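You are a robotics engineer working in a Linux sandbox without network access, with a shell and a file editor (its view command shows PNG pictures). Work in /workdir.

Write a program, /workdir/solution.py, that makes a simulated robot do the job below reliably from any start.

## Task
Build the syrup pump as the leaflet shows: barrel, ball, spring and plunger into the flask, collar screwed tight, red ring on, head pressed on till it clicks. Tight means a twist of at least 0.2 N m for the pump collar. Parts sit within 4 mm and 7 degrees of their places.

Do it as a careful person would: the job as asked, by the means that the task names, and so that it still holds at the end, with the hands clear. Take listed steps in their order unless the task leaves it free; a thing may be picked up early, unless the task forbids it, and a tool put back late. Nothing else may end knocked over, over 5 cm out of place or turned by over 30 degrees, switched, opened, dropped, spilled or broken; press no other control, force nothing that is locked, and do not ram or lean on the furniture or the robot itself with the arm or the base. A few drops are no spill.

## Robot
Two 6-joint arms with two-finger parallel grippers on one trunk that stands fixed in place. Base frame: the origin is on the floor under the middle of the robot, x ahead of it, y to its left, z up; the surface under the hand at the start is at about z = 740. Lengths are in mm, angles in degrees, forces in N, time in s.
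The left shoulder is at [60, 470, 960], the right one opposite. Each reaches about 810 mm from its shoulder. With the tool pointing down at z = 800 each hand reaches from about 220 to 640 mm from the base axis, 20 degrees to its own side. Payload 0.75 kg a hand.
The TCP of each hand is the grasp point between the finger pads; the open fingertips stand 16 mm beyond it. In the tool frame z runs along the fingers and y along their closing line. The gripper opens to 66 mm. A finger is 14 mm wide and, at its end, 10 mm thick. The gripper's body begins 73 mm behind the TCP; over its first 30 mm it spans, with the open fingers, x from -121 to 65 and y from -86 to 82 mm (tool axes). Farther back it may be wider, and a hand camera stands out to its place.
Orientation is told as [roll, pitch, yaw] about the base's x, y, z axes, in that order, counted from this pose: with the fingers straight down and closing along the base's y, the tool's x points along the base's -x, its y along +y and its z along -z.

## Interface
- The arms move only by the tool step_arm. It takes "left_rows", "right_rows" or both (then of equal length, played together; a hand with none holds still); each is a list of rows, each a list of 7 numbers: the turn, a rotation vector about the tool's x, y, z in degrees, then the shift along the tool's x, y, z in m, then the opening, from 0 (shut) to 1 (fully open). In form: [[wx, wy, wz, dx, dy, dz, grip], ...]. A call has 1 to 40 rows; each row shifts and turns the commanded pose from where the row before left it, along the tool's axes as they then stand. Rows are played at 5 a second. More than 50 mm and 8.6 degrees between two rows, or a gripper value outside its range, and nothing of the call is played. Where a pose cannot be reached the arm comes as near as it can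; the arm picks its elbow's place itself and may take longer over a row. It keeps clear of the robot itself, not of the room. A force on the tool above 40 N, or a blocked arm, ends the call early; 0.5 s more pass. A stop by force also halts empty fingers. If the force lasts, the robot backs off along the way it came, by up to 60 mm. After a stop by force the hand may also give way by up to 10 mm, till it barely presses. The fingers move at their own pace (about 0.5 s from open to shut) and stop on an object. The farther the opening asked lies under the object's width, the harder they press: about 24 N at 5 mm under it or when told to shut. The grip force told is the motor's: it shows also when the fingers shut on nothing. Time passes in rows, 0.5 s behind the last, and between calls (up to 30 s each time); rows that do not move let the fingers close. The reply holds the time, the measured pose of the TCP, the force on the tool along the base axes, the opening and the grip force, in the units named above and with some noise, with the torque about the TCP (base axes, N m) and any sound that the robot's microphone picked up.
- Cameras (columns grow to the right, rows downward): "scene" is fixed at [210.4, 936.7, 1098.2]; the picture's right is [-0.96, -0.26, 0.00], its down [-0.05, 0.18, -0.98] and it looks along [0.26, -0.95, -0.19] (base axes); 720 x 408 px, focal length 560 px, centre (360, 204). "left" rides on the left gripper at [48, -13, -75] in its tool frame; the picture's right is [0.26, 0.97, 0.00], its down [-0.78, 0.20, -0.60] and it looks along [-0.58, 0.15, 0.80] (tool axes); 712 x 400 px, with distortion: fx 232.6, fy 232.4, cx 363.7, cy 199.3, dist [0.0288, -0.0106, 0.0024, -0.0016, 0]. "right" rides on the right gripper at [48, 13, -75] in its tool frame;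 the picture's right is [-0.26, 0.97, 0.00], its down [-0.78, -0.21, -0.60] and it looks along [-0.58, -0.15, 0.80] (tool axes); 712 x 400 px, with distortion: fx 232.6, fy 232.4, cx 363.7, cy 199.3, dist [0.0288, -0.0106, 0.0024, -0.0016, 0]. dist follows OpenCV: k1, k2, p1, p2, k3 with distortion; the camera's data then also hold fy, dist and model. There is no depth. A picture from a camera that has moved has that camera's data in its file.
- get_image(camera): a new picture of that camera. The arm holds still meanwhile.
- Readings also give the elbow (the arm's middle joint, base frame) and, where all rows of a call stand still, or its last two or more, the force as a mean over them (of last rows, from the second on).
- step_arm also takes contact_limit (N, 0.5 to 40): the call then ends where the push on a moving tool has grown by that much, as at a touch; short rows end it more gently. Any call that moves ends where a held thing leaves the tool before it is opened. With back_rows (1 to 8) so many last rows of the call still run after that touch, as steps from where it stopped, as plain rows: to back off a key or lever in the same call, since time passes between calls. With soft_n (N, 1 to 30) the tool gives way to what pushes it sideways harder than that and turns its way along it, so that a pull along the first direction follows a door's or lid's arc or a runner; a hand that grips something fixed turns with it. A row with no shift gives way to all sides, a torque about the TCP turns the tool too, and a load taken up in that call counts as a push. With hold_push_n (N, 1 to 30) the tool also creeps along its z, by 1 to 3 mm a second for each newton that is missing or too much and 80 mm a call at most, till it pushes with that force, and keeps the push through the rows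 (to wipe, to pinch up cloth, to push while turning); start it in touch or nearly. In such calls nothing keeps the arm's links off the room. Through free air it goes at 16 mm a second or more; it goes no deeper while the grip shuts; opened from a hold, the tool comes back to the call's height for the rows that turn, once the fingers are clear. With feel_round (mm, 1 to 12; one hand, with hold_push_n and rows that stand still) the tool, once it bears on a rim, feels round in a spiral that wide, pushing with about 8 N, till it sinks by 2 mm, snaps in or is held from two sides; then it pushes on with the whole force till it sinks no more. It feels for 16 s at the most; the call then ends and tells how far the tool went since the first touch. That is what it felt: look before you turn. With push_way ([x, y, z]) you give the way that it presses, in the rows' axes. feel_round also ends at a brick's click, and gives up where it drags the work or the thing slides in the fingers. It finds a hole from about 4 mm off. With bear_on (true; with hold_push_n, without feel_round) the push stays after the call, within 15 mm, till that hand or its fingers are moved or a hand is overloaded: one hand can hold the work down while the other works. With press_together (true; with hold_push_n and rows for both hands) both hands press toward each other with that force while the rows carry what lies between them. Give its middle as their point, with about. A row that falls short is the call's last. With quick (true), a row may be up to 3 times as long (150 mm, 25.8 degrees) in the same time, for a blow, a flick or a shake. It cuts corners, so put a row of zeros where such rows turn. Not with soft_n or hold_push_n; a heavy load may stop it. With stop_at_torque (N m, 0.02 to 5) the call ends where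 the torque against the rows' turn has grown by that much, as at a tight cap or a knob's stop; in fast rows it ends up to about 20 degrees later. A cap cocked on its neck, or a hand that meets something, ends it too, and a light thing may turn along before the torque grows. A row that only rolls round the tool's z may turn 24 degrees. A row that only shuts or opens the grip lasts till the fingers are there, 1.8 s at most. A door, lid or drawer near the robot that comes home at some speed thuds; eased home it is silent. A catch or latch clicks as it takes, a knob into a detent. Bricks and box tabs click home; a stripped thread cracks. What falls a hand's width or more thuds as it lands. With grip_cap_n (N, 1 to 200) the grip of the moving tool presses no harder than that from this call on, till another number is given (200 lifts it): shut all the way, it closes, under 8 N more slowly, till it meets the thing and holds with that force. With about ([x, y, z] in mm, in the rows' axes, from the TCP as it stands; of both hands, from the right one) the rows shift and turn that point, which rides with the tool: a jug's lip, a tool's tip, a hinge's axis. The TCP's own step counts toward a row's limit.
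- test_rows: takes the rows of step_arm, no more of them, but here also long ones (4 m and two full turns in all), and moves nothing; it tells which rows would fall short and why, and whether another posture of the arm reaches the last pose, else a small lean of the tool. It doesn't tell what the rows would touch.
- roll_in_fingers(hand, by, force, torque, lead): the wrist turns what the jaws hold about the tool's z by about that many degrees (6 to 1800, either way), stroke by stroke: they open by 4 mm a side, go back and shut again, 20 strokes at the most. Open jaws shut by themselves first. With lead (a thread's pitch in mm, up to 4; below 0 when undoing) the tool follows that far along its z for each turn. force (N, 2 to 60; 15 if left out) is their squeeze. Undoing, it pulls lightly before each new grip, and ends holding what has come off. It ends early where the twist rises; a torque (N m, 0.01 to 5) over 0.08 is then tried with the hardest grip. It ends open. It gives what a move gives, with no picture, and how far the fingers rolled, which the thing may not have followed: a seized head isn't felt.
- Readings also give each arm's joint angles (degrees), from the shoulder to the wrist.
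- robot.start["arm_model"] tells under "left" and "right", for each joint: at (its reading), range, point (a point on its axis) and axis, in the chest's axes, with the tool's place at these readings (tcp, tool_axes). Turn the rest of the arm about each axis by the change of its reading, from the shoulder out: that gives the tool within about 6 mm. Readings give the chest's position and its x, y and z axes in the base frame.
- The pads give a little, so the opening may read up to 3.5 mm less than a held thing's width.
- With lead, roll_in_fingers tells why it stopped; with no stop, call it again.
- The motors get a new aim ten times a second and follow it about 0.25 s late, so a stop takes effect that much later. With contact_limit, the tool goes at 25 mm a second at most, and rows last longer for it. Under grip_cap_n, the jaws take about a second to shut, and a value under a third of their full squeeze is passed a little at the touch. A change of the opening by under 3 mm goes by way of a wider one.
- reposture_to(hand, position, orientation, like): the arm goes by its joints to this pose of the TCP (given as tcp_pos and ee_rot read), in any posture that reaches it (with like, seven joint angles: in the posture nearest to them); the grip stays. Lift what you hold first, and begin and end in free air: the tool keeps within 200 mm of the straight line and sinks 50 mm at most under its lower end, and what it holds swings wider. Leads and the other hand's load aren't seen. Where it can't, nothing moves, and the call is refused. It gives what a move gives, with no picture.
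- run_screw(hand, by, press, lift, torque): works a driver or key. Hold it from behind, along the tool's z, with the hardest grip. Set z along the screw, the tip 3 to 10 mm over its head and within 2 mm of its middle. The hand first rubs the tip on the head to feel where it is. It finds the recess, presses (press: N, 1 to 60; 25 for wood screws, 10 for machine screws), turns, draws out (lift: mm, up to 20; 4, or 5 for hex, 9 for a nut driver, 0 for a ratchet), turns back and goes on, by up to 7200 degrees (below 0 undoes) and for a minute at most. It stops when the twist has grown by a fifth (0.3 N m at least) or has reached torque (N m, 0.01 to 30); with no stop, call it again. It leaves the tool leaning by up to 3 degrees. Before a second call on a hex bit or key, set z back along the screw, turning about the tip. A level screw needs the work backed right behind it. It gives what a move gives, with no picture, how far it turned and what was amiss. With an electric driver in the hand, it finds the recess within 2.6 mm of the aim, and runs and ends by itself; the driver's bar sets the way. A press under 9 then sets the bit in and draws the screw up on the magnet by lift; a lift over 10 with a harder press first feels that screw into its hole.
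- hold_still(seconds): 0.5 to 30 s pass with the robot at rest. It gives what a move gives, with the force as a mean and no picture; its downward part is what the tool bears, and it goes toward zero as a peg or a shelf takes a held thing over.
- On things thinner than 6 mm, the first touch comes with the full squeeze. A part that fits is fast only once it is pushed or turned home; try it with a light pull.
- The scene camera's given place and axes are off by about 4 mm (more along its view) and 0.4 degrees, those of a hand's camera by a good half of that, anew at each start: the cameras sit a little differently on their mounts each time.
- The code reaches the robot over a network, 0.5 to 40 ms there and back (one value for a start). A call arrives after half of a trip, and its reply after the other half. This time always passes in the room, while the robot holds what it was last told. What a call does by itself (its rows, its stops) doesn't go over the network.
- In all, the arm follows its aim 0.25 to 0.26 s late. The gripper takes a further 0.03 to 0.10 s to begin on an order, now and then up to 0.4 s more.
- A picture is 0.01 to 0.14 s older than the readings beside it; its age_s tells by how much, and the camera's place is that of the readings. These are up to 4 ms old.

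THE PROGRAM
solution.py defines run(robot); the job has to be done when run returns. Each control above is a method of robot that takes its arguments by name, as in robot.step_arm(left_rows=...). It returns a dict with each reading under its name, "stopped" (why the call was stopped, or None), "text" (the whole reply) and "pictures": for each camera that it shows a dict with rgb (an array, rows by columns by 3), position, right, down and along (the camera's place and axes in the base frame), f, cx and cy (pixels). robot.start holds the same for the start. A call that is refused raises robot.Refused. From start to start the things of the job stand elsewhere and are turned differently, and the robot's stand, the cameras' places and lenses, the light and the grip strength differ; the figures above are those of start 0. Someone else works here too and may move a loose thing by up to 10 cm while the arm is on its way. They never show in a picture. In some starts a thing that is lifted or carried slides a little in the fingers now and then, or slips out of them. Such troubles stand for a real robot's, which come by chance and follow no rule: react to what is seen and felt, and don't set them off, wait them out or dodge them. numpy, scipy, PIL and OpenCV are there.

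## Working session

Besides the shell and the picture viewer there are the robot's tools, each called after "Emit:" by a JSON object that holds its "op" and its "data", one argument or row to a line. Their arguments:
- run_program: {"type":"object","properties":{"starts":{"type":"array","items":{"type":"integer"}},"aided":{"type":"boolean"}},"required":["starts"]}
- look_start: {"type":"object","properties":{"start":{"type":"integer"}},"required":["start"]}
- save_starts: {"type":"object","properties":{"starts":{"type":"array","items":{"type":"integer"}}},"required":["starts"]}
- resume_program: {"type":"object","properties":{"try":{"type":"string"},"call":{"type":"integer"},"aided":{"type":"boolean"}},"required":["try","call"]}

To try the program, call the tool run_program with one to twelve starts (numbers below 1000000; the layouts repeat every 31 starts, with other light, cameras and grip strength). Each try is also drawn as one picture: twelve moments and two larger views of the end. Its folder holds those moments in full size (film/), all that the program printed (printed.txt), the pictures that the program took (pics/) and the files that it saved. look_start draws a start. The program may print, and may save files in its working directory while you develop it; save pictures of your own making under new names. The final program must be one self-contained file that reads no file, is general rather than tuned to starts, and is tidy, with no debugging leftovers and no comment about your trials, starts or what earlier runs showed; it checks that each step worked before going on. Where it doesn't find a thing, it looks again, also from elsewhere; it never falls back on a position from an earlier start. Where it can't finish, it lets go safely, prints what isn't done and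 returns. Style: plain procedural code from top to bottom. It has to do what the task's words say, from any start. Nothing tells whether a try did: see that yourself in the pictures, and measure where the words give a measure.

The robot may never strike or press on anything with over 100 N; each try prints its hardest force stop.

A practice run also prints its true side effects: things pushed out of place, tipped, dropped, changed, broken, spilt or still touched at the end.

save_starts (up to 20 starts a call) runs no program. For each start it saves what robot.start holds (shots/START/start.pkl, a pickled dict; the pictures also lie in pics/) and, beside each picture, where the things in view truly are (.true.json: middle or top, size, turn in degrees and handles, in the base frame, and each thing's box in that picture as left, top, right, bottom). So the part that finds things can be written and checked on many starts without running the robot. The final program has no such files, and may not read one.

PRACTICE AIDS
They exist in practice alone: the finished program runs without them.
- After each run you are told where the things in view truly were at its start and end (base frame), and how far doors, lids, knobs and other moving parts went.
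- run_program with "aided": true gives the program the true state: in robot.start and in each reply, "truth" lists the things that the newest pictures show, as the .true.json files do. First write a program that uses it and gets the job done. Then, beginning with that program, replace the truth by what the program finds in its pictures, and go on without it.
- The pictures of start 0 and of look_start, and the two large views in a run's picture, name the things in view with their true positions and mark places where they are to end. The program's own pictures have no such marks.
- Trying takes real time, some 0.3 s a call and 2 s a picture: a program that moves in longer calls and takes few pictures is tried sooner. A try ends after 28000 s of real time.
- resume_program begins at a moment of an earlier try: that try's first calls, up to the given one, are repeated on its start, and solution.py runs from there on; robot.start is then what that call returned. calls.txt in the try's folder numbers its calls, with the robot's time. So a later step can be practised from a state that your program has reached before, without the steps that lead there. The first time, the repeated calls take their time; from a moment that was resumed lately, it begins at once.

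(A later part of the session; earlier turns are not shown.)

```bash
cd /workdir && cat src/60_grasp.py src/50_room.py
```

```text
# ---------------------------------------------------------------- choosing grips

# Where on its axis a part may be pinched: the height, its width there and what speaks against it.
PINCHES = {"barrel": ((108, 23.5, 0), (122, 23.5, 0.5), (88, 23.5, 1), (48, 8, 3), (25, 8, 5), (9, 8, 8)),
           "ball": ((6, 12, 0),), "spring": ((22, 15.2, 0), (8, 15.2, 0.3), (15, 15.2, 1.5)),
           "plunger": ((60, 10, 0), (42, 10, 2)), "collar": ((10, 43, 0),), "ring": ((6.5, 22, 0),),
           "head": ((22, 32, 0), (5, 22, 2))}
PAD = np.array([3.0, 0.0, 9.0])

# Heights of a part's lower end over the flask's foot: where it belongs, where it first meets the pump,
# and the span in which it may be let go.
SEAT = {"barrel": 15, "ball": 86, "spring": 99, "plunger": 129, "collar": 136, "ring": 156.3, "head": 190}
ENTRY = {"barrel": 150, "ball": 153, "spring": 153, "plunger": 153, "collar": 203.3, "ring": 203.3, "head": 203.3}
LET_GO = {"barrel": (25, 71), "ball": (151, 161), "spring": (135, 145), "plunger": (131, 141), "collar": (143, 145),
          "ring": (159, 189), "head": (194, 198)}
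UNFASTENED = {"collar": 8, "head": 6}

# The ways to set a part down: which of its own directions points down, and what speaks against it.
SET_DOWN = {"barrel": [((1, 0, -0.065), 0)], "ball": [((0, 0, -1), 0)], "spring": [((0, 0, -1), 0), ((1, 0, 0), 3)],
            "plunger": [((0, 0, -1), 0), ((1, 0, 0.055), 5)], "collar": [((0, 0, -1), 0), ((1, 0, 0), 7)],
            "ring": [((0, 0, -1), 0), ((1, 0, 0), 7)],
            "head": [((0, 0, -1), 0), ((0.2, 0.96, -0.2), 6), ((0.2, -0.96, -0.2), 6), ((0, 1, 0.12), 9), ((0, -1, 0.12), 9),
                     ((-0.7, 0.7, -0.25), 12), ((-0.7, -0.7, -0.25), 12), ((0, 0, 1), 25)]}
BOTH_REACH = np.array([345.0, 20.0, 0.0])


def resting(name, down, angle):
    """The part's pose with its middle over the origin, lying on a floor at height zero."""
    axes = about_z(angle) @ frame_on(-np.array(down, float)).T
    place = -HEIGHT[name] / 2 * axes[:, 2]
    return np.r_[place[:2], -(SURFACE[name] @ axes[2]).min()], axes


def on_pump(height, angle=0.0):
    return STATE["things"]["flask"][0] + height * UP, about_z(angle)


def pump_solids(but=()):
    """The flask and what shows of the parts already on it."""
    return [solid for name in ["flask"] + STATE["built"] if name in STATE["things"] and name not in but
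            for solid in solids_of(name, STATE["things"][name])]


def in_front_of(name):
    """What may hide a part; of the pump, also the dark inside of the barrel."""
    bore = [rod(on_pump(90)[0], on_pump(151)[0], 9)] if "barrel" in STATE["built"] else []
    return standing_solids(but=(name,)) + bore


def tool_for(pose, in_hand):
    """The tool's pose that gives the held part this pose."""
    axes = pose[1] @ in_hand[1].T
    return pose[0] - axes @ in_hand[0], axes


def lean_of(in_hand):
    """The angle from the fingers to the held part's axis: 0 as when taken from straight above,
    more than 0 with the camera on the upper side."""
    axis = in_hand[1][:, 2]
    return np.degrees(np.arctan2(axis[0], -axis[2]))


def ways_held(name, in_hand):
    """The poses in the hand that come to the same for this part; a round part's x points away from the hand."""
    if name == "head":
        return [in_hand]
    ways, axis = [], in_hand[1][:, 2]
    if name == "ball":
        uprights = [about_y(-lean) @ -UP for lean in (0, -12, 12, -24, 24)]
    else:
        uprights = [axis, -axis] if name in ("spring", "ring") else [axis]
    for z in uprights:
        x = unit(np.cross([0, 1, 0], z))
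        x = x if x[2] >= 0 else -x
        ways.append((middle_of(name, in_hand) - HEIGHT[name] / 2 * z, np.column_stack([x, np.cross(z, x), z])))
    return ways


def let_go_height(name, in_hand, width):
    """How low the part can be brought before the fingers come too near the pump; None if that is too high."""
    points, radii = (np.concatenate(part) for part in zip(*[hand_points("left", width + more) for more in (0, 12)]))
    for height in np.arange(LET_GO[name][0], LET_GO[name][1] + 1, 2):
        if gap_to(pump_solids(), carry(tool_for(on_pump(height), in_hand), points), radii, 3) > 1.8:
            return height
    return None


def way_onto_pump(name, in_hand, width, margin):
    """How the left hand best brings the part on: (cost, pose in the hand, heading, height to let go), or None."""
    options = []
    for way in ways_held(name, in_hand):
        height = let_go_height(name, way, width) if -52 < lean_of(way) < 125 else None
        for angle in range(0, 360, 15) if height else ():
            path = [reachable("left", tool_for(on_pump(z, angle), way), margin) for z in (height, ENTRY[name] + 16)]
            if path[0] is not None and path[1] is not None and abs(path[0] - path[1]).max() < 60:
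                cost = max(map(posture_cost, path)) + (abs(lean_of(way)) / 25 if name != "barrel" else 0)
                options.append((cost, way, angle, height, path))
    others = standing_solids(but=["flask", name] + STATE["built"])
    for *plan, path in cheapest_first(options)[:20]:
        if is_clear("left", path, width + 12, others, None, 2 + margin, 2 + margin) \
                and is_clear("left", path, width + 12, pump_solids(), None, 1, 1):
            return plan
    return None


def ways_down(name, in_hand):
    """The ways to set the held part down, each as (cost, pose in the hand, which of its directions points down)."""
    ways = []
    for way in ways_held(name, in_hand):
        for down, cost in SET_DOWN[name]:
            tool = tool_for(resting(name, down, 0), way)
            tilt, points = angle_between(tool[1][:, 2], -UP), carry(tool, hand_points("left", 40)[0])
            if tilt < 56 and points[:, 2].min() > -4 and points[2 * len(FINGER_POINTS):, 2].min() > 5:
                ways.append((cost + tilt / 15 + 6 * abs(tool[1][2, 1]), way, down))
    return ways


def grip_options(hand, name, pose, pinch):
    """Tool poses within reach that would pinch the part across its axis, each after its cost."""
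    height, width, against = pinch
    axis, centre = pose[1][:, 2], carry(pose, (0, 0, height))
    level = unit(np.cross(UP, axis) + 1e-6 * heading(bearing(centre - shoulder(hand)) + 90))
    tips = np.vstack([on_finger(FINGER_POINTS[:18], width + 9, side) for side in (-1, 1)])
    options = []
    for around in range(0, 360, 10 if abs(axis[2]) > 0.5 else 4):
        across = turn(around * axis) @ level
        if abs(across[2]) > 0.65:
            continue
        down = unit(across[2] * across - UP)
        for tilt in range(-60, 61, 5):
            along = turn(tilt * across) @ down
            axes = np.column_stack([np.cross(across, along), across, along])
            place = centre - axes @ PAD
            short = max(1.5 - floor_distance(carry((place, axes), tips)).min(), 0) / -along[2]
            q = reachable(hand, (place - short * along, axes)) if short < 4.6 + width / 9 else None
            if q is not None:
                cost = against + abs(tilt) / 12 + 8 * abs(across[2]) + short / 3 + posture_cost(q)
                options.append((cost, (place - short * along, axes)))
    return options


def grip_gap(hand, name, pose, tool, width, opening):
    """The room that a grip, and the way straight in to it, leave to other things; 0 if it can't be done."""
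    others, own = standing_solids(but=(name,)), solids_of(name, pose)

    def room(stops):
        least = np.inf
        for shift, apart in stops:
            q = reachable(hand, moved(tool, shift), -1)
            if q is None:
                return 0
            to_things, to_table = arm_gaps(hand, q, apart, others)
            points, radii = arm_points(hand, q, apart)
            least = min(least, to_things, 2 * (floor_distance(points) - radii)[2 * len(FINGER_POINTS):].min(),
                        past_board_edge(points[points[:, 2] < BOARD_Z + 1]).min(initial=30))
            if least < 1.5 or to_table < 1 or gap_to(own, points, radii, 4) < min((apart - width) / 2 - 1, 2):
                return 0
        return least

    at_part = room([(0, opening), (0, width)])
    return at_part and min(at_part, max(room([(length * way, opening) for length in (12, 24, 40)])
                                        for way in (UP, -tool[1][:, 2])))


def cost_onward(hand, name, in_hand, width, detour):
    """What it still takes to get a part held like this onto the pump; detour is the cost of setting it down first."""
    plan = way_onto_pump(name, in_hand, width, 5) if hand == "left" else None
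    return plan[0] if plan else detour + min([way[0] for way in ways_down(name, in_hand)], default=np.inf)


def choose_grip(name, pose, detour, like=None):
    """The best grip on the part, or None. With like, an earlier choice, one near to that is preferred."""
    options = []
    for hand in HANDS if detour < np.inf else ("left",):
        for pinch in PINCHES[name]:
            for cost, tool in grip_options(hand, name, pose, pinch):
                if like:
                    cost += 2 * (hand != like["hand"]) + min(np.linalg.norm(turn_of(tool[1].T @ like["tool"][1])) / 12, 2)
                options.append((cost + (detour if hand == "right" else 0), cost, hand, tool, pinch))
    best, onward = {"cost": np.inf}, {}
    for least, cost, hand, tool, (height, width, _) in cheapest_first(options):
        if least >= best["cost"]:
            break
        in_hand = relative(tool, pose)
        key = hand, height, round(lean_of(in_hand) / 5), round(in_hand[1][1, 0] * 4) * (name == "head")
        if key not in onward:
            onward[key] = cost_onward(hand, name, in_hand, width, detour)
        for opening, narrow in ((width + 9, 2), (min(width + 16, FULL_OPEN), 0)):
            gap = grip_gap(hand, name, pose, tool, width, opening) if cost + onward[key] < best["cost"] else 0
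            if not gap:
                break
            total = cost + onward[key] + narrow + max(14 - gap, 0) / 2.5 + 2 * max(4 - gap, 0)
            if total < best["cost"]:
                best = {"cost": total, "hand": hand, "tool": tool, "pinch": (height, width), "opening": opening, "gap": gap}
    return best if best["cost"] < np.inf else None


def push_from(name, way, length):
    """The hand and the tool's pose from which shut fingers can best shove the part this way, or None."""
    pose, others, options = STATE["things"][name], standing_solids(but=(name,)), []
    centre = carry(pose, (0, 0, PINCHES[name][0][0]))
    for hand, tilt, angle in [(hand, tilt, angle) for hand in HANDS for tilt in range(0, 57, 14) for angle in range(0, 360, 30)]:
        axes = about_z(bearing(centre - shoulder(hand))) @ about_y(180 - tilt) @ about_z(angle)
        points = hand_points(hand, 0)[0] @ axes.T
        place = np.r_[centre[:2], floor_under(centre) + 3] - points[points[:, 2].argmin()]
        while gap_to(solids_of(name, pose), place + points) < 7:
            place = place - 3 * way
        path = [reachable(hand, (place + share * (length + 7) * way, axes)) for share in (0, 0.33, 0.67, 1)]
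        if all(q is not None for q in path) and is_clear(hand, path, 0, others, None, 3, 2):
            options.append((tilt / 15 + posture_cost(path[0]) + 2 * abs(way @ axes[:, 1]), hand, (place, axes)))
    return next(((hand, tool) for _, hand, tool in cheapest_first(options)
                 if way_out(hand, tool, 0, standing_solids())[0] > 2), None)


def choose_shove(name, detour):
    """How to shove a part that can't be gripped to where it can: the hand, the tool's first pose and the shift."""
    pose, others, options = STATE["things"][name], standing_solids(but=(name,)), []
    points = carry(pose, SURFACE[name][::10])
    for length in (30, 55):
        for way in circle(12):
            swept = np.vstack([points + share * length * way for share in (0.33, 0.67, 1)])
            free = min(gap_to(others, swept), leaflet_distance(swept).min(), floor_distance(swept).min() + 2) > 0
            push = free and overhang(swept).max() < max(overhang(points).max(), -10) and push_from(name, way, length)
            grip = push and choose_grip(name, moved(pose, length * way), detour)
            if grip:
                options.append((grip["cost"], *push, length * way))
        if options:
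            return cheapest_first(options)[0][1:]
    raise Trouble(f"there is no way to get at the {name}")


def free_spots():
    """Places on the table and the board with room round them, each after its cost."""
    spots = shifts_within((105, 180, 0), 15) + [max(sure_corner()[0], 240) + 135, BOTH_REACH[1], 0]
    spots[:, 2] = floor_under(spots)
    room = np.min([distance_to(solid, spots + 5 * UP) for solid in standing_solids()], 0)
    costs = np.linalg.norm((spots - BOTH_REACH)[:, :2], axis=1) / 50 + np.maximum(75 - room, 0) / 12
    return cheapest_first([(cost, spot) for cost, spot in zip(costs, spots) if abs(past_board_edge(spot)) > 18])


def choose_place(hand):
    """Where the hand best sets its part down for the left hand to take: (the part's pose, its pose in the hand)."""
    arm = STATE[hand]
    name, width, spots, options = arm["holds"], arm["pinch"][1], free_spots()[:180], []
    for cost, way, down in ways_down(name, arm["in_hand"]):
        for angle in range(0, 360, 20):
            rest = resting(name, down, angle)
            for more, spot in spots:
                q = reachable(hand, tool_for(moved(rest, spot), way), 2)
                if q is not None:
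                    options.append((cost + more + posture_cost(q), moved(rest, spot), way, down))
    found = []
    for cost, pose, way, down in cheapest_first(options):
        if found and cost + 3 > cheapest_first(found)[0][0]:
            break
        tried = [other for _, other, _, side in found if side == down]
        if len(tried) > 4 or any(np.linalg.norm(pose[0] - other[0]) < 40 and np.trace(pose[1].T @ other[1]) > 2 for other in tried):
            continue
        points, tool = carry(pose, SURFACE[name][::20]), tool_for(pose, way)
        edge = past_board_edge(points)
        if (edge.max() < -5 or edge.min() > 12) and overhang(points).max() < -8 and gap_to(standing_solids(), points) > 20 \
                and grip_gap(hand, name, moved(pose, 5 * UP), moved(tool, 5 * UP), width, width + 12) > 6:
            grip = choose_grip(name, pose, np.inf)
            found.append((cost + (grip["cost"] if grip else 30), pose, way, down))
    if not found:
        raise Trouble(f"there is no place to set the {name} down")
    return cheapest_first(found)[0][1:3]


# ---------------------------------------------------------------- keeping clear of things

HOLDERS = ((105, 5, 13, 8), (105, -75, 8, 45), (20, 40, 4.5, 11), (-100, 5, 4.5, 11), (-100, -75, 6.5, 12))
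LEAFLET_HALF_WIDTH, LEAFLET_DEPTH, LEAFLET_HEIGHT = 210.0, 198.0, 267.0
LEAFLET_SLOPE = np.array([0.5, 0.0, 0.866])
STAND_FRONT, STAND_TOP = 190.0, 850.0


def box_points(low, high, spacing):
    lines = [np.linspace(a, b, int((b - a) / spacing) + 2) for a, b in zip(low, high)]
    grid = np.stack(np.meshgrid(*lines), -1).reshape(-1, 3)
    return grid[((grid == low) | (grid == high)).any(1)]


def finger_points():
    points = []
    for z in (17, 13, 8, 2, -5, -13, -22, -31, -40, -50, -62, -73):
        low = np.interp(z, [-60, 17], [-29, -1.5])
        high = np.interp(z, [-73, -58, -43, -38, 17], [20, 28, 28, 20, 9])
        inner, outer = np.interp(z, [-60, 17], [7, 0]), np.interp(z, [-40, 17], [27.5, 4])
        points += [(x, y, z) for x in np.linspace(low, high, 3 if z > 0 else 4) for y in (inner, outer)]
    return np.array(points)


FINGER_POINTS = finger_points()
BODY_POINTS = np.vstack([box_points((-29, -80, -106), (24, 80, -74), 18), box_points((-116, -30, -130), (-70, 30, -92), 20),
                         box_points((-28, -28, -215), (28, 28, -120), 28)])
CAMERA_POINTS = box_points((42, -23, -93), (63, -4, -73), 11)


def board_pose():
    return np.r_[STATE["board"][:2], BOARD_Z], about_z(STATE["board"][2])


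def past_board_edge(points):
    place, axes = board_pose()
    return (abs(((points - place) @ axes)[..., :2]) - BOARD_HALF).max(-1)


def sure_corner():
    """The table's own edges aren't known, but it reaches at least as far to the front and right as the board."""
    return carry(board_pose(), np.c_[BOARD_HALF * [[-1, -1], [-1, 1], [1, -1]], np.zeros(3)]).min(0)


def overhang(points):
    """How far the points may lie beyond the table's edge."""
    return (sure_corner() - points)[..., :2].max(-1)


def floor_under(points):
    return np.where(past_board_edge(points) < 0, BOARD_Z, TABLE_Z)


def holders():
    return [rod(*carry(board_pose(), [(x, y, 0), (x, y, height)]), radius) for x, y, radius, height in HOLDERS]


def standing_solids(but=()):
    return holders() + [solid for name, pose in STATE["things"].items() if name not in but
                        for solid in solids_of(name, pose)]


def leaflet_distance(points):
    if STATE["leaflet"] is None:
        return np.full(len(points), 100.0)
    place, axes = STATE["leaflet"]
    x, y, z = ((points - place) @ axes).T
    front = z * LEAFLET_SLOPE[0] - x * LEAFLET_SLOPE[2]
    return np.max([front, abs(y) - LEAFLET_HALF_WIDTH, z - LEAFLET_HEIGHT, x - LEAFLET_DEPTH], 0)


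def floor_distance(points):
    return np.minimum(points[:, 2] - TABLE_Z, np.maximum(points[:, 2] - BOARD_Z, past_board_edge(points)))


def gap_to(solids, points, radii=0.0, enough=30.0):
    """The least distance from balls round these points to the solids, as far as it is under enough."""
    radii = np.broadcast_to(radii, len(points))
    for solid in solids:
        profile, (place, axes) = solid
        middle = profile[:, 1].max() / 2
        near = np.linalg.norm(points - place - middle * axes[:, 2], axis=1) - radii \
            < np.hypot(profile[:, 0].max(), middle) + enough
        if near.any():
            enough = min(enough, (distance_to(solid, points[near]) - radii[near]).min())
    return enough


def hand_points(hand, width):
    """Balls that cover the hand, the fingers' first, in the tool's axes, with their radii."""
    fingers = np.vstack([on_finger(FINGER_POINTS, width, side) for side in (-1, 1)])
    body = np.vstack([BODY_POINTS, CAMERA_POINTS * [1, SIDE[hand], 1]])
    return np.vstack([fingers, body]), np.repeat([0.0, 3.0], [len(fingers), len(body)])


def arm_points(hand, q, width):
    """Balls that cover the hand and the forearm, with their radii."""
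    elbow, wrist, axes, _ = links(hand, q + joint_error(hand, q))
    points, radii = hand_points(hand, width)
    points = carry((wrist + WRIST_TO_TCP * axes[:, 2], axes), points)
    return np.vstack([points, np.linspace(wrist, elbow, 9)]), np.r_[radii, np.full(9, 40.0)]


def arm_gaps(hand, q, width, solids, load=None):
    """How far the arm, with the points of its load, is from the things, and how far from the table."""
    points, radii = arm_points(hand, q, width)
    if load is not None:
        points, radii = np.vstack([points, carry(true_pose(hand, q), load)]), np.r_[radii, np.zeros(len(load))]
    stand = np.maximum(points[:, 0] - STAND_FRONT, points[:, 2] - STAND_TOP)
    room = (np.minimum(leaflet_distance(points) - np.where(radii > 0, 8, 2), stand) - radii).min()
    return gap_to(solids, points, radii, min(room, 30.0)), (floor_distance(points) - radii).min()
```

```bash
cd /workdir && cat src/66_search.py src/55_travel.py
```

```text
# ---------------------------------------------------------------- looking round

LOOKOUTS = {"left": [[70, -3, 121, -42, 52, 99], [55, 32, 59, 8, 95, 40], [63, 36, 50, 0, 80, 60],
                     [54, 45, 39, -15, 71, 28], [42, 3, 110, 43, 49, -58], [2, 6, 107, 46, 63, -73],
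                     [22, -2, 105, 8, 71, -84], [40, 5, 106, -27, 45, -24]],
            "right": [[60, -25, 134, -40, 62, 18], [36, 16, 91, 17, 52, 76], [57, 33, 63, -24, 82, 91],
                      [57, 51, 31, -25, 78, 61], [46, 41, 37, 3, 98, 7], [42, 29, 67, -16, 106, -69],
                      [25, 6, 109, 52, 41, -45], [22, 4, 107, 31, 39, -20]]}
OTHER_LOOKOUTS = ([7, -9, 0, 0, 0, 0], [-7, -9, 0, 0, 0, 0])


def tour(hand, offset):
    """Views of the table from the hand's lookouts, with this offset to the joints."""
    arm, views = STATE[hand], []
    if not arm["holds"]:
        set_grip(hand, 0)
    for q in np.add(LOOKOUTS[hand], offset, dtype=float):
        if is_clear(hand, [q], arm["width"], standing_solids(), load_of(hand), 15, 15):
            travel(hand, q)
            views.append(look(hand))
    return views


def survey(offset):
    views = []
    for hand in HANDS:
        park(OTHER[hand])
        views += tour(hand, offset)
    park("right")
    return views


def views_round(place, radius, height):
    """Views of a place from those sides that the nearer arm can reach."""
    hand = min(HANDS, key=lambda hand: np.linalg.norm(place - shoulder(hand)))
    park(OTHER[hand])
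    set_grip(hand, FULL_OPEN)
    inward = bearing(shoulder(hand) - place)
    views = [look_from(hand, place + radius * heading(inward + angle) + height * UP, place)
             for angle in (-150, -95, -35, 35, 95, 150)]
    return [view for view in views if view]


def on_floor(name, pose):
    """The pose made upright if it nearly is, and set on the floor if it is near to it."""
    axis = pose[1][:, 2]
    upright = UP if axis[2] > 0 else -UP
    if angle_between(axis, upright) < 7:
        pose = nudged(pose, np.r_[0, 0, 0, np.degrees(np.cross(axis, upright))], HEIGHT[name] / 2)
    gap = floor_distance(carry(pose, SURFACE[name])).min()
    return moved(pose, -gap * UP) if gap < 20 else pose


def first_look():
    """Calibrates arms and cameras, and finds the board, the leaflet, the flask and the parts."""
    views, open_fingers = [], {hand: [make_view(hand, STATE[hand]["first picture"])] for hand in HANDS}
    for hand in HANDS:
        park(hand)
        renew_command(hand)
    for hand in HANDS:
        views += tour(hand, 0)
        for width in (30, FULL_OPEN):
            set_grip(hand, width)
            open_fingers[hand].append(look(hand))
        calibrate_mount(hand, open_fingers[hand])
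        park(hand)
    for offset in (None,) + OTHER_LOOKOUTS:
        views += survey(offset) if offset else []
        if calibrate_joints(views):
            STATE["leaflet"], flask = find_leaflet(views), find_flask(views, SEARCH_CENTRE, SEARCH_REACH)
            if STATE["leaflet"] is not None and flask is not None:
                break
    else:
        raise Hopeless("the board, the leaflet or the flask is not to be seen")
    STATE["things"]["flask"] = flask, np.eye(3)
    for name in ("ring", "ball", "collar", "head", "barrel", "plunger", "spring"):
        pose = find_part(name, views, SEARCH_CENTRE, SEARCH_REACH)
        if pose is not None:
            STATE["things"][name] = on_floor(name, pose)


def search(name):
    """Looks for a part round the place where it was last, then all over the table, then behind the flask."""
    near = np.array([135.0, 135.0, 0.0])
    for where in ("last place", 0, "flask", *OTHER_LOOKOUTS):
        if where == "last place" and name not in STATE["last place"]:
            continue
        if where in ("last place", "flask"):
            centre = STATE["last place"][name] if where == "last place" else STATE["things"]["flask"][0]
            centre = np.r_[centre[:2], TABLE_Z]
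            views, reach = views_round(centre, 120, 250), near
        else:
            views, centre, reach = survey(where), SEARCH_CENTRE, SEARCH_REACH + [30, 60, 0]
        pose = find_part(name, views, centre, reach) if views else None
        if pose is not None:
            STATE["things"][name] = on_floor(name, pose)
            return
    raise Hopeless(f"the {name} is not to be found")


def lose_sight_of(name, place):
    STATE["things"].pop(name, None)
    STATE["last place"][name] = place


def shift_pump(shift):
    for name in ["flask"] + STATE["built"] + STATE["unchecked"]:
        if name in STATE["things"]:
            STATE["things"][name] = moved(STATE["things"][name], shift)


def sight_part(name, views):
    """Fits a loose part and its neighbours to close views. Returns the part's pose as these views have it."""
    things = STATE["things"]
    guesses = [(0.03, things[name])] + [(0, pose) for pose in variations(name, things[name])]
    score, credit, pose = best_fit(name, guesses, views, 14, 3.5)
    if score - credit < LIKELY:
        STATE["ruled_out"].append((name, middle_of(name, things[name])))
        lose_sight_of(name, middle_of(name, things[name]))
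        raise Trouble(f"the {name} is not where it was")
    things[name] = on_floor(name, pose)
    for other in set(things) - {name, "flask", *STATE["built"]}:
        if gap_to(solids_of(other, things[other]), carry(pose, SURFACE[name][::20]), 0, 50) < 50:
            score, _, fitted = best_fit(other, [(0, things[other])], views, 6, 3.5)
            if score > 1.5 * LIKELY:
                things[other] = on_floor(other, fitted)
    if gap_to(pump_solids(), carry(pose, SURFACE[name][::20]), 0, 50) < 50:
        score, shift = best_shift(views, pump_solids(), shifts_within((6, 6, 0), 1), 2, toll=0.005)
        if score > LIKELY:
            shift_pump(shift)
    return moved(things[name], middle_of(name, pose) - middle_of(name, things[name]))


def sight_load(hand, views):
    """Fits the held part's pose in the hand to these views."""
    arm = STATE[hand]
    name, height = arm["holds"], arm["pinch"][0]
    own = [{**{key: view[key] for key in ("hand", "rgb", "width", "lens")}, "pose": camera_in_tool(hand), "load": [],
            "white": table_colour(view)} for view in views]
    start, slack, spread, leans = arm["in_hand"], (10, 0, 10), [1.5, 0.7, 1.5, 1, 3, 1], range(-54, 55, 3)
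    if name == "ball":
        slack, spread, leans = (5, 0, 0), [1.5, 0.7, 0.01, 0.01, 0.01, 0.01], [0]
    elif name == "spring":
        spread, leans = [0.2, 0.2, 0.01, 0.01, 0.01, 0.01], [0]
        if abs(start[1][2, 2]) < 0.7:
            start, slack = along_coils(start, own), (3, 0, 0)
    tries = []
    for lean in leans:
        pose = nudged(start, [0, 0, 0, 0, lean, 0], height)
        score, shift = best_shift(own, solids_of(name, pose), shifts_within(slack, 1), 2.5, toll=0.006)
        tries.append((score - (0.002 if name == "barrel" else 0.005) * abs(lean), moved(pose, shift)))
    pose = best_of(tries)[0][1]
    x = fit_pose(own, lambda x: solids_of(name, nudged(pose, x, height)), spread, (4, 3, 2, 1.5), looseness=0.1)[0]
    arm["in_hand"] = nudged(pose, x, height)
    for view in views:
        view["load"] = solids_of(name, arm["in_hand"])
        del view["free"]
    return likeness(name, arm["in_hand"], own, ())


def sight_pump(views):
    """Moves the pump to where these views show its top, and finds how its stem leans. Returns whether they show it."""
    things = STATE["things"]
    loose = [solid for name in STATE["unchecked"] for solid in solids_of(name, things[name])]
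    shift = best_shift(views, pump_solids(), shifts_within((14, 14, 4), 2), 3.5, loose, 0.002)[1]
    top = [(profile, moved(pose, shift)) for profile, pose in pump_solids(but=("flask",)) or pump_solids()]
    hiding = [(profile, moved(pose, shift)) for profile, pose in loose + pump_solids()[:bool(STATE["built"])]]
    x = fit_pose(views, lambda x: [(profile, moved(pose, x)) for profile, pose in top], [2, 2, 2], (5, 3, 2, 1.5, 1.5),
                 None, hiding, 0.1)[0]
    if best_shift(views, [(profile, moved(pose, x)) for profile, pose in top], np.zeros((1, 3)), 1.2, hiding)[0] < 0.16:
        return False
    shift_pump(shift + x)
    if "plunger" in STATE["built"] and "head" not in things.keys() & {*STATE["built"], *STATE["unchecked"]}:
        stem = things["plunger"]
        x = fit_pose(views, lambda x: solids_of("plunger", nudged(stem, np.r_[x, 0], 0)), [0.5, 0.5, 1, 2, 2],
                     (4, 3, 2, 1.5), None, in_front_of("plunger"), 0.1)[0]
        things["plunger"] = nudged(stem, np.r_[x, 0], 0)
    return True


def look_at_pump(tool):
    """Has two looks at the pump from near this pose of the left hand; seeks the pump anew if it isn't there."""
    things = STATE["things"]
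    wanted = [name for name in STATE["built"] + STATE["unchecked"] if name in things] or ["flask"]
    views = two_looks("left", tool, [solid for name in wanted for solid in solids_of(name, things[name])],
                      standing_solids(but=wanted))
    if STATE["left"]["holds"]:
        sight_load("left", views)
    if sight_pump(views):
        return views
    STATE["label"] = None
    for offset in OTHER_LOOKOUTS:
        place = find_flask(survey(offset), SEARCH_CENTRE, SEARCH_REACH)
        if place is not None:
            shift_pump(place - things["flask"][0])
            raise Trouble("the flask was not where it had been")
    raise Hopeless("the flask is not to be found")


def sight_on_pump(name, views):
    """Fits a part that should be on the pump. Returns whether the views show it, and its pose."""
    def fits(heights, reach):
        tries = []
        for guess in [on_pump(height, angle) for height in heights for angle in range(0, 360, 10 if name == "head" else 360)]:
            score, shift = best_shift(views, solids_of(name, guess), shifts_within(reach, 1.5), 3, in_front_of(name), 0.002)
            tries.append((score, moved(guess, shift)))
        return [refine(name, pose, views) for _, pose in best_of(tries, 2)]

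    higher = np.arange(150 if name == "spring" else SEAT[name] + 9, ENTRY[name] + 12, 24)
    seated = [] if name == "spring" else fits([SEAT[name], SEAT[name] + UNFASTENED.get(name, 1)], (3, 3, 2))
    score, pose = best_of([(1.2 * score, pose) for score, pose in seated] + fits(higher, (3, 3, 12)))[0]
    return score > 1.1 * LIKELY, pose


def bore_colours(view):
    """In a view straight down the barrel, the share of blue in its middle, and how light it is at the least round that."""
    barrel = solids_of("barrel", STATE["things"]["barrel"])
    shift = best_shift([view], barrel, shifts_within((4, 4, 0), 0.25), 1.2, in_front_of("barrel"))[1]
    rings = carry(moved(on_pump(90), shift), np.linspace(0.5, 9.5, 19)[:, None, None] * circle(36))
    red, _, blue = np.moveaxis(sample(blur(whitened(view), 0.5), project(view, rings)), -1, 0)
    grey = red[14:][(blue[14:] < 1.3 * red[14:] + 0.02) & (red[14:] > 0)]
    return (blue[:10] > 1.6 * red[:10] + 0.02).mean(), np.percentile(grey, 15) if len(grey) else 0


def is_in_bore(name):
    """Looks down the barrel: the ball shows blue, and the spring's coils hide the dark floor round the ball."""
    mouth = on_pump(ENTRY[name])[0]
    for view in filter(None, (look_from("left", mouth + height * UP, mouth) for height in (110, 135, 160))):
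        blue, floor = bore_colours(view)
        if name == "ball":
            STATE["bare floor"] = floor
        if blue > 0.15 and (name == "ball" or floor > (1.25 if STATE["slipped"] else 1.03) * STATE["bare floor"]):
            return True
    return False


def label_votes(view):
    """For each heading round the flask, how much this view speaks for (above 0) or against the label's brown band."""
    flask = STATE["things"]["flask"]
    flask = moved(flask, best_shift([view], solids_of("flask", flask), shifts_within((6, 6, 0), 0.5), 1.5, toll=0.004)[1])
    points = carry(flask, 47.5 * circle(360) + np.arange(68, 90, 3)[:, None, None] * UP)
    pixels = project(view, points)
    red, _, blue = np.moveaxis(sample(blur(whitened(view), 0.7), pixels), -1, 0)
    brown = np.clip((((red - blue) / (red + blue + 0.05)).max(0) - 0.17) / 0.08, -1, 1)
    facing = (unit(view["pose"][0] - points[3]) * circle(360)).sum(1)
    return brown * np.maximum(facing - 0.15, 0) * (sample(free_of_fingers(view), pixels) > 0.99).all(0)


def find_label():
    """The heading of the flask's label."""
    middle = on_pump(78)[0]
    set_grip("left", FULL_OPEN)
    votes, side = np.zeros(360), bearing(shoulder("left") - middle)
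    for _ in range(7):
        eyes = [middle + radius * heading(side + aside) + height * UP
                for aside in (0, 20, -20, 40, -40, 60, -60, 85, -85) for radius, height in ((170, 150), (130, 170), (100, 190))]
        view = next(filter(None, (look_from("left", eye, middle) for eye in eyes)), None)
        if view:
            votes += label_votes(view)
        within = 89 * ndimage.uniform_filter1d(votes, 89, mode="wrap")
        label = (within + 0.01 * ndimage.gaussian_filter1d(within, 30, mode="wrap")).argmax()
        if within[label] > 5 and abs(wrap(label - side)) < 15:
            return label
        side = label
    raise Trouble("the label is not to be seen")


# ---------------------------------------------------------------- getting about

PARK = np.array([18.0, -12.0, 112.0, 0.0, 81.0, 18.0])
REST = np.array([0.0, -18.0, 106.0, 0.0, 92.0, 0.0])


def reachable(hand, pose, margin=0.0):
    """The readings for this pose, or None where the arm can't take it."""
    q = joints_for(hand, *pose)
    return q if joint_margin(q) > margin else None


def posture_cost(q):
    """Low for readings that are far from the joints' limits."""
    return max(14 - joint_margin(q), 0) / 6 + abs(q[3]) / 150 + abs(q[5]) / 150


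def load_of(hand):
    """Points, in the tool's axes, on what the hand holds."""
    arm = STATE[hand]
    return surface_points(solids_of(arm["holds"], arm["in_hand"]), 12) if arm["holds"] else None


def is_clear(hand, path, width, solids, load=None, things=6.0, table=4.0):
    for q in path:
        if joint_margin(q) < -3:
            return False
        to_things, to_table = arm_gaps(hand, q, width, solids, load)
        if to_things < things or to_table < table:
            return False
    return True


def plan_way(hand, start, goal, width, solids, load):
    """The stops of a move by the joints that keeps clear of everything, or None."""
    def leg(a, b, wide):
        path = joint_path(hand, a, b, 14)
        places = np.array([forward(hand, q)[0] for q in path])
        margins = np.min([0.3 * np.linalg.norm(places - place, axis=1) + gap for place, gap in ends], 0)
        return all(is_clear(hand, [q], width, solids, load, margin, margin)
                   for q, margin in zip(path, np.minimum(margins, wide)))

    def lifted(q, wide):
        place, axes = forward(hand, q)
        stops = [q + k * np.array([0, -1, bend, 0, 0, 0]) for bend in (0, 0.7, -0.7) for k in (3, 7, 13, 22, 34)]
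        stops += [inverse(hand, place + length * way, axes) for length in (35, 80) for way in (UP, -axes[:, 2])]
        return [q] + [stop for stop in stops if leg(q, stop, wide)]

    ends = [(forward(hand, q)[0], min(*arm_gaps(hand, q, width, solids, load), 12) - 4) for q in (start, goal)]
    for wide in (22, 9) if ends[1][1] > -3 else ():
        if leg(start, goal, wide):
            return [goal]
        outs, backs = lifted(start, wide), lifted(goal, wide)
        for i, j in sorted(np.ndindex(len(outs), len(backs)),
                           key=lambda pair: abs(outs[pair[0]] - start).sum() + abs(backs[pair[1]] - goal).sum()):
            if leg(outs[i], backs[j], wide):
                return [outs[i]] * (i > 0) + [backs[j]] + [goal] * (j > 0)
    return None


def travel(hand, goal):
    """Takes the arm through free air to these readings."""
    arm = STATE[hand]
    if arm["rows"] > 70:
        renew_command(hand)
    stops = plan_way(hand, arm["q"], goal, arm["width"], standing_solids(), load_of(hand))
    if stops is None:
        raise Trouble(f"the {hand} arm finds no clear way")
    legs = zip([arm["q"]] + stops, stops)
    stopped = follow(hand, [q for a, b in legs for q in joint_path(hand, a, b, 25 if arm["holds"] else 35)])
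    if not stopped and abs(arm["q"] - goal).max() > 3:
        lose_command(hand)
        stopped = "it fell short"
    if stopped:
        raise Trouble(f"the {hand} arm was stopped on its way: {stopped}")


def park(hand):
    if abs(STATE[hand]["q"] - PARK).max() > 3:
        travel(hand, PARK)


def way_out(hand, tool, width, solids, load=None):
    """The straight shift that best takes the hand from this pose into free air, after the room it has on the way."""
    level = unit(np.cross(UP, tool[1][:, 1]))
    ways = [UP, -tool[1][:, 2]] + [unit(rise * UP + side * level) for rise in (2, 0.8, 0.2) for side in (-1, 1)]
    found = []
    for rank, way in enumerate(ways):
        room = 4.0
        for length in range(7, 100, 7):
            q = reachable(hand, moved(tool, length * way), -1)
            if q is None:
                break
            gap = min(arm_gaps(hand, q, width, solids, load))
            room = min(room, gap)
            if length > 30 and gap > 12:
                found.append((room - 0.05 * rank, length * way))
                break
        if found and found[-1][0] > 3.5:
            break
    return best_of(found)[0] if found else (-1.0, 15 * UP)


def back_off(hand):
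    """Takes the hand straight out from among the things."""
    arm, tool = STATE[hand], tool_pose(hand)
    solids, load = standing_solids(), load_of(hand)
    if min(arm_gaps(hand, arm["q"], arm["width"], solids, load)) < 12:
        move_straight(hand, moved(tool, way_out(hand, tool, arm["width"], solids, load)[1]), 5)


def reach_in(hand, tool, width):
    """Brings the open fingers straight in to this pose."""
    arm = STATE[hand]
    shift = way_out(hand, tool, width, standing_solids())[1]
    if arm["grip"] > width:
        set_grip(hand, width)
    travel(hand, joints_for(hand, *moved(tool, shift)))
    if arm["grip"] < width:
        set_grip(hand, width)
    move_straight(hand, moved(tool, 9 * unit(shift)), 5)
    if settle(hand, moved(tool, 9 * unit(shift)), level=1.5, height=4, tries=4)[2] > -6:
        move_straight(hand, tool, 2)
        miss = settle(hand, tool, level=1.5, height=1.8)
        tips = floor_distance(carry(tool_pose(hand), hand_points(hand, width)[0])).min()
        if np.hypot(*miss[:2]) < 3.5 and abs(miss[2]) < (6.5 if tips < 5 else 4.5):
            return
    raise Trouble(f"something is in the way of the {hand} hand")


def two_looks(hand, tool, solids, blockers):
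    """Two views of the solids from near this pose of the tool, as full and as far apart as can be."""
    arm, blank = STATE[hand], blank_view(hand)
    middle = np.mean([carry(pose, (0, 0, profile[:, 1].max())) for profile, pose in solids], 0)
    stands = []
    for shift in np.vstack([radius * circle(12) + lift * UP for radius, lift in ((38, 0), (34, 24), (16, 10), (45, 60))]):
        q = reachable(hand, moved(tool, shift), 1)
        if q is not None and is_clear(hand, [q], arm["width"], standing_solids(), load_of(hand), 8, 8):
            view = dict(blank, pose=camera_pose(hand, q))
            stands.append((len(edges_seen(view, solids, blockers)[0]), q, view["pose"][0] - middle))
    if not stands:
        raise Trouble(f"the {hand} hand has no room to look")
    most = best_of(stands)[0][0] + 1
    pairs = [((min(a[0], b[0]) + 0.3 * (a[0] + b[0])) / most + angle_between(a[2], b[2]) / 35, a[1], b[1])
             for a in stands for b in stands]
    views = []
    for q in sorted(best_of(pairs)[0][1:], key=lambda q: -forward(hand, q)[0][2]):
        travel(hand, q)
        views.append(look(hand))
    return views


def look_from(hand, eye, target):
    """A view of the target with the camera at eye, or None if the arm can't get there."""
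    arm, blank = STATE[hand], blank_view(hand)
    camera, options = blank["pose"][0], []
    for angle in range(0, 360, 15):
        for tilt in (-35, -20, 0, 20, 40):
            axes = about_z(angle) @ about_y(180 - tilt)
            way = unit(target - eye) @ axes
            aside = angle_between(way, (0, 0, 55) - camera)
            q = reachable(hand, (eye - axes @ camera, axes), 2) if aside < 22 else None
            cone = carry((camera + 200 * way, frame_on(way)), 22 * circle(6))
            if q is not None and sample(blank["free"], project(blank, cone)).min() > 0.99:
                options.append((aside / 10 + posture_cost(q) + abs(q - arm["q"]).max() / 100, q))
    for _, q in cheapest_first(options):
        if is_clear(hand, [q], arm["width"], standing_solids(), load_of(hand), 12, 12) \
                and plan_way(hand, arm["q"], q, arm["width"], standing_solids(), load_of(hand)):
            travel(hand, q)
            return look(hand)
    return None
```

```bash
cd /workdir && cat dev_wrap.py devlib.py; cat tmp/l23.py; cat tmp/ed.py; ls runs | tail -15
```

```text
# ---- development only
import pickle as _pickle, traceback as _tb, time as _time, copy as _copy
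class _Rec:
    def __init__(s,r): s.r=r; s.start=r.start; s.Refused=r.Refused; s.log=[]; s.n=0; s.t=0; s._put('start',{},r.start)
    def _put(s,name,kw,rep):
        s.t=rep.get('time',s.t)
        d={k:v for k,v in rep.items() if k!='pictures'}; d['pictures']={c:{k:v for k,v in p.items() if k!='rgb'} for c,p in (rep.get('pictures') or {}).items()}
        s.log.append(dict(n=s.n,name=name,kw=kw,rep=d,cal={h:{k:np.copy(v) for k,v in STATE[h].items() if k in('offsets','flex','mount','command','q','width')} for h in HANDS if h in STATE}))
        if rep.get('heard') or rep.get('stopped'): _say('!!',name,rep.get('heard'),rep.get('stopped'))
    def __getattr__(s,name):
        def f(**kw):
            s.n+=1; rep=getattr(s.r,name)(**kw); s._put(name,kw,rep); return rep
        return f
NOTES=[]; SNAPS=[]; _R=[]
def _say(*a):
    if _R:
        with open('dev.txt','a') as f: _print(f'[{_R[0].n} {_R[0].t:.0f}s]',*a,file=f)
import builtins as _b
_print=_b.print
def print(*a):
    _print(*a)
    with open('dev.txt','a') as f: _print(*a,file=f)
def truth(name):
    for e in _R[0].log[::-1]:
        for t in e['rep'].get('truth') or []:
            if name==t['name'].split()[-1]: return t
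def _tr(name):
    t,f=truth(name),truth('flask')
    if not t or not f: return ''
    d=np.array(t['centre'],float)-f['centre']+[0,0,75]
    if name=='head': d-=19.5*heading(t['yaw']-90)
    return f"<true d{d[:2]} low {d[2]-HEIGHT[name]/2:.1f} tilt {t['tilt']} relyaw {wrap(t['yaw']-f['yaw']):.0f}>"
def _inh(h,n):
    t=truth(n)
    if not t: return ''
    P=chain(tool_pose(h),STATE[h]['in_hand']); c=carry(P,[19.5*(n=='head'),0,HEIGHT[n]/2])
    return f"<err {(c-t['centre']).round(1)} tilt {angle_between(P[1][:,2],UP):.0f}/{t['tilt']}>"
def _snap(tag):
    s={k:_copy.deepcopy(v) for k,v in STATE.items() if k not in('robot','reply','left','right')}
    for h in HANDS: s[h]={k:_copy.deepcopy(v) for k,v in STATE[h].items() if k!='first picture'}
    SNAPS.append((_R[0].n,tag,s))
def _note(tag,views,solids):
    for v in views: NOTES.append((tag,v.get('n'),v['pose'],solids))
def _hook(name,before=None,after=None):
    f=globals()[name]
    def g(*a,**k):
        c=before(*a,**k) if before else None
        r=f(*a,**k)
        if after: after(r,c,*a,**k)
        return r
    globals()[name]=g
def _p(name,pose): return f"{middle_of(name,pose)} ax{pose[1][:,2]}"
def _hooks():
    T=lambda: STATE['things']
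    _hook('look',None,lambda r,c,h: r.update(n=_R[0].n))
    _hook('first_look',None,lambda r,c: _say('found',{n:middle_of(n,p).round().tolist() for n,p in T().items()}))
    _hook('add_part',lambda n:(_snap('add '+n),_say('== add',n)))
    _hook('tighten',lambda:(_snap('tighten'),_say('== tighten')))
    _hook('finish_head',lambda:(_snap('finish'),_say('== finish head')))
    _hook('search',lambda n:(_snap('search '+n),_say('search',n)),lambda r,c,n:_say('  ->',_p(n,T()[n])))
    _hook('take',lambda n,d:_snap('take '+n),lambda r,c,n,d:_say('took',n,[(h,STATE[h]['width'],STATE['reply'][h+'_gripper_force']) for h in HANDS if STATE[h]['holds']]))
    _hook('choose_grip',None,lambda g,c,n,p,d,like=None: like and _say('grip',g and f"{g['hand']} cost {g['cost']:.1f} gap {g['gap']:.1f} pinch {g['pinch']} tilt {angle_between(g['tool'][1][:,2],-UP):.0f}"))
    _hook('sight_part',lambda n,V:(_snap('sight '+n),T()[n])[1],lambda r,c,n,V:(_note('part '+n,V,solids_of(n,r)),_say('sight',n,'moved',middle_of(n,r)-middle_of(n,c),'ax',r[1][:,2],'like %.2f'%likeness(n,r,V,standing_solids(but=(n,))))))
    def ld(r,c,h,V):
        a=STATE[h]; n=a['holds']; _say('load',n,'like %.2f'%r,'d',carry(a['in_hand'],(0,0,a['pinch'][0]))-carry(c,(0,0,a['pinch'][0])),'lean %.1f>%.1f'%(lean_of(c),lean_of(a['in_hand'])),'y %.1f'%np.degrees(a['in_hand'][1][1,2]),'w',a['width'],_inh(h,n))
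        _note('load '+n,V[-1:],solids_of(n,chain(true_pose(h,V[-1]['q']),a['in_hand'])))
    _hook('sight_load',lambda h,V:STATE[h]['in_hand'],ld)
    _hook('sight_pump',lambda V:(_snap('pump'),T()['flask'][0])[1],lambda r,c,V:(_note('pump',V,pump_solids()),_say('pump',r,'d',T()['flask'][0]-c,'like %.2f'%best_shift(V,pump_solids(but=('flask',)) or pump_solids(),np.zeros((1,3)),1.2,[s for n in STATE['unchecked']+['flask']*bool(STATE['built']) for s in solids_of(n,T()[n])])[0],T()['plunger'][1][:,2] if 'plunger' in STATE['built'] else '')))
    _hook('sight_on_pump',None,lambda r,c,n,V:(_note('on '+n,V,solids_of(n,r[1])),_say('on pump',n,r[0],'at',r[1][0]-T()['flask'][0],'tilt %.1f'%angle_between(r[1][1][:,2],UP),'yaw %.1f'%bearing(r[1][1][:,0]),'like %.2f'%likeness(n,r[1],V,standing_solids(but=(n,))),_tr(n))))
    _hook('bore_colours',None,lambda r,c,v:(_note('bore '+STATE['unchecked'][0],[v],solids_of('barrel',T()['barrel'])),_say('bore',np.array(r))))
    _hook('is_in_bore',None,lambda r,c,n:_say('in bore',n,r,_tr(n)))
    _hook('choose_shove',None,lambda r,c,n,d:_say('SHOVE',n,r[0],r[2],'tilt %.0f'%angle_between(r[1][1][:,2],-UP)))
    _hook('put_on',lambda n,p:(_snap('put '+n),_say('put on',n,'lean %.0f'%lean_of(p[1]),'angle',p[2],'end',p[3])))
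    _hook('put_down',lambda h:(_snap('down'),_say('put down',h)))
    _hook('let_go',lambda h,p:_say('let go',STATE[h]['holds'],'held at',middle_of(STATE[h]['holds'],chain(tool_pose(h),STATE[h]['in_hand']))-middle_of(STATE[h]['holds'],p),'F',STATE['reply'][h+'_ft_force']))
    _hook('settle',None,lambda r,c,*a,**k: (np.hypot(*r[:2])>1.3 or abs(r[2])>3) and _say('settle left',r))
    _hook('screw_stroke',lambda *a:_R[0].n,lambda r,c,*a:_say('stroke twist',r,'tq',' '.join('%d'%round(100*e['rep']['left_torque'][2]) for e in _R[0].log[c:] if 'left_rows' in e['kw'] and e['kw']['left_rows'][0][6]==0),'grip',max(e['rep'].get('left_gripper_force',0) for e in _R[0].log[c:])))
    _hook('find_label',None,lambda r,c:_say('label',r,'true',truth('flask') and wrap(truth('flask')['yaw']-90)))
    _hook('press_home',None,lambda r,c:_say('pressed',r,STATE['reply']['left_ft_force']))
    _hook('regain',lambda:_say('regain'))
_run=run
def run(robot):
    np.set_printoptions(precision=2,suppress=True,linewidth=200)
    open('dev.txt','w').close(); r=_Rec(robot); _R[:]=[r]; NOTES.clear(); SNAPS.clear(); t=_time.process_time()
    if not globals().get('_HOOKED'): _hooks(); globals()['_HOOKED']=True
    try: (globals().get('_resume') or _run)(r)
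    except Exception: print(_tb.format_exc())
    finally:
        _say('END cpu %.0f'%(_time.process_time()-t))
        _pickle.dump(dict(log=r.log,notes=NOTES,snaps=SNAPS),open('log.pkl','wb'))
import glob, pickle, os, sys
for _f in sorted(glob.glob('/workdir/src/*.py')): exec(compile(open(_f).read(),_f,'exec'))
np.set_printoptions(precision=2,suppress=True,linewidth=200)
def load(run):
    d=pickle.load(open(f'/workdir/runs/{run}/log.pkl','rb'))
    fs=sorted((int(os.path.basename(f).split('_')[0]),f) for f in glob.glob(f'/workdir/runs/{run}/pics/*.png')); first=fs[0][0] if fs and len(fs)==sum(len(e['rep']['pictures']) for e in d['log']) and d['log'][0]['rep']['pictures'] else -1
    it=iter([f for n,f in fs if n!=first])
    for e in d['log']:
        e['files']={h:(f'/workdir/runs/{run}/pics/{first:03d}_{h}.png' if e['n']==0 else next(it,None)) for h in e['rep']['pictures']}
    return d['log'],d['notes']
def getpic(run,e,h):
    p=dict(e['rep']['pictures'][h]); p['rgb']=cv2.imread(e['files'][h])[...,::-1].copy(); return p
def reset():
    STATE.clear(); STATE.update({'things':{},'built':[],'ruled_out':[],'unchecked':[],'last place':{},'leaflet':None,'board':np.zeros(3)})
    for h in HANDS: STATE[h]={"offsets": np.zeros(6), "flex": np.zeros(6), "mount": np.zeros(6), "grip": 66.0,"holds":None,"lost":False}
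def views_of(run,only=None,cal=False):
    L,_=load(run); reset(); out=[]
    for e in L:
        if 'left_tcp_pos' in e['rep']: take_reply(e['rep'])
        for h in e['rep']['pictures']:
            if h in HANDS and (only is None or e['n'] in only):
                if cal and e['cal']:
                    for g in HANDS: STATE[g].update({k:e['cal'][g][k] for k in('offsets','flex','mount')})
                v=make_view(h,getpic(run,e,h)); v['n']=e['n']; out.append(v)
    return out
def truths(run):
    T={}
    for e in load(run)[0]:
        for t in e['rep'].get('truth') or []: T[t['name'].split()[-1]]=t
    return T
def show(ims,cols,path='/workdir/tmp/a.png',gamma=.75):
    ims=[np.dstack([i]*3) if i.ndim==2 else i for i in ims]; H=max(i.shape[0] for i in ims); W=max(i.shape[1] for i in ims)
    ims=[np.pad(i,((0,H-i.shape[0]),(0,W-i.shape[1]),(0,0))) for i in ims]
    while len(ims)%cols: ims.append(np.zeros_like(ims[0]))
    a=np.vstack([np.hstack(ims[k:k+cols]) for k in range(0,len(ims),cols)])
    cv2.imwrite(path,(255*(np.clip(a,0,255)/255.)**gamma).astype(np.uint8)[...,::-1])
def calibrated(run):
    V=views_of(run,only=range(50))
    for h in HANDS: calibrate_mount(h,[v for v in V if v['hand']==h and v['width']>20])
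    V=V[2:]
    for v in V: v['pose']=camera_pose(v['hand'],v['q'])
    m=calibrate_joints(V); return V,m
def overlay(v,solids,size=None,zoom=None,blockers=(),centre=None,out=400,text=''):
    pts,_=edges_seen(v,solids,blockers); allp=project(v,surface_points(solids,8))
    u=np.round((allp.min(0)+allp.max(0))/2 if centre is None else project(v,centre)); s=int(size or min(np.ptp(allp,axis=0).max()*1.2+14,400)); z=out/s
    im=cv2.warpAffine(whitened(v)*200,np.array([[z,0,out/2-z*u[0]],[0,z,out/2-z*u[1]]]),(out,out),flags=cv2.INTER_CUBIC)
    for q in project(v,pts): cv2.circle(im,tuple(np.round(((q-u)*z+out/2)*8).astype(int).tolist()),6,(0,255,0),-1,shift=3)
    im=im[::-1,::-1].copy(); cv2.putText(im,f"{v.get('n','')} {text}",(3,14),0,.5,(255,255,0),1); return im
def run_of(st): return os.path.basename(sorted(glob.glob(f'/workdir/runs/*_start{st}'))[-1])
def x_pose(t,B=None,b=None):
    name=t['name'].split()[-1]; c=np.array(t['centre'],float); d=0
    if b is not None:
        d=B[2]-wrap(b['yaw']+90); c=np.r_[B[:2],0]+about_z(d)@(c-[*b['centre'][:2],0])
    if name=='leaflet': return np.r_[c[:2],740]-101*heading(t['yaw']+90+d),about_z(t['yaw']+90+d)
    R=about_z(t['yaw']-90+d)@about_y(t['tilt'] if name!='ball' else 0)
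    return c-R@[19.5*(name=='head'),0,HEIGHT[name]/2],R
def survey_data(st):
    """calibrated survey views and true poses in the believed frame"""
    f=f'/workdir/tmp/ds/{st}.pkl'; run=os.path.basename(sorted(glob.glob(f'/workdir/runs/*_start{st}'))[0])
    if not os.path.exists(f):
        V,m=calibrated(run); os.makedirs('/workdir/tmp/ds',exist_ok=True)
        pickle.dump({k:v for k,v in STATE.items() if k!='reply'},open(f,'wb'))
    V=views_of(run,only=range(50))[2:]; STATE.update(pickle.load(open(f,'rb'))); [STATE[h].update(holds=None,lost=False) for h in HANDS]
    for v in V: v['pose']=camera_pose(v['hand'],v['q'])
    T=truths(run); STATE['things']={}
    return V,{n:x_pose(T[n],STATE['board'],T['board']) for n in T if n in SHAPES or n=='leaflet'}
def restore(run,n,tag=None):
    """STATE as at the last snapshot up to call n, with the arms as at call n"""
    d=pickle.load(open(f'/workdir/runs/{run}/log.pkl','rb')); L,_=load(run)
    s=[s for s in d['snaps'] if s[0]<=n and (tag is None or s[1]==tag)][-1]; STATE.clear(); STATE.update(s[2])
    for h in HANDS: STATE[h]['first picture']=getpic(run,L[0],h)
    take_reply([e for e in L if e['n']<=n and 'left_tcp_pos' in e['rep']][-1]['rep']); return s[:2]
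import sys; sys.path.insert(0,'/workdir/tmp')
from why import *
dd=pickle.load(open('/workdir/runs/029_start85/log.pkl','rb'))
for k in (2,3,4,5):
  s=[s for s in dd['snaps'] if s[1]=='take barrel'][k]; STATE.clear(); STATE.update(s[2]); T=STATE['things']; n='barrel'; print(T[n][0],T[n][1][:,2])
  for h in ['right']:
    for p in PINCHES[n]:
        O=grip_options(h,n,T[n],p); R=[why(h,n,T[n],t,p[1],p[1]+9) for c,t in O]
        for (c,t),r in zip(O,R):
            q=reachable(h,t); ih=relative(t,T[n])
            print('      %s %.1f tilt %.0f lean %.0f yz %.2f'%(p,c,angle_between(t[1][:,2],-UP),lean_of(ih),t[1][2,1]),q.round(),r,'gg %.1f'%grip_gap(h,n,T[n],t,p[1],p[1]+9),'onward %.1f'%cost_onward(h,n,ih,p[1],6),carry(ih,(0,0,p[0])))
def sub(f,a,b):
    s=open('/workdir/src/'+f).read(); assert s.count(a)==1,(f,s.count(a),a); open('/workdir/src/'+f,'w').write(s.replace(a,b))
def cut(f,start,end,new):
    s=open('/workdir/src/'+f).read(); assert s.count(start)==1,(f,start); i=s.index(start); j=s.index(end,i+1) if end else len(s); open('/workdir/src/'+f,'w').write(s[:i]+new+s[j:])
029_start92
030_start92
031_start92
032_start62
032_start65
032_start68
032_start70
032_start71
032_start77
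032_start78
032_start81
032_start82
032_start85
032_start89
032_start92
```

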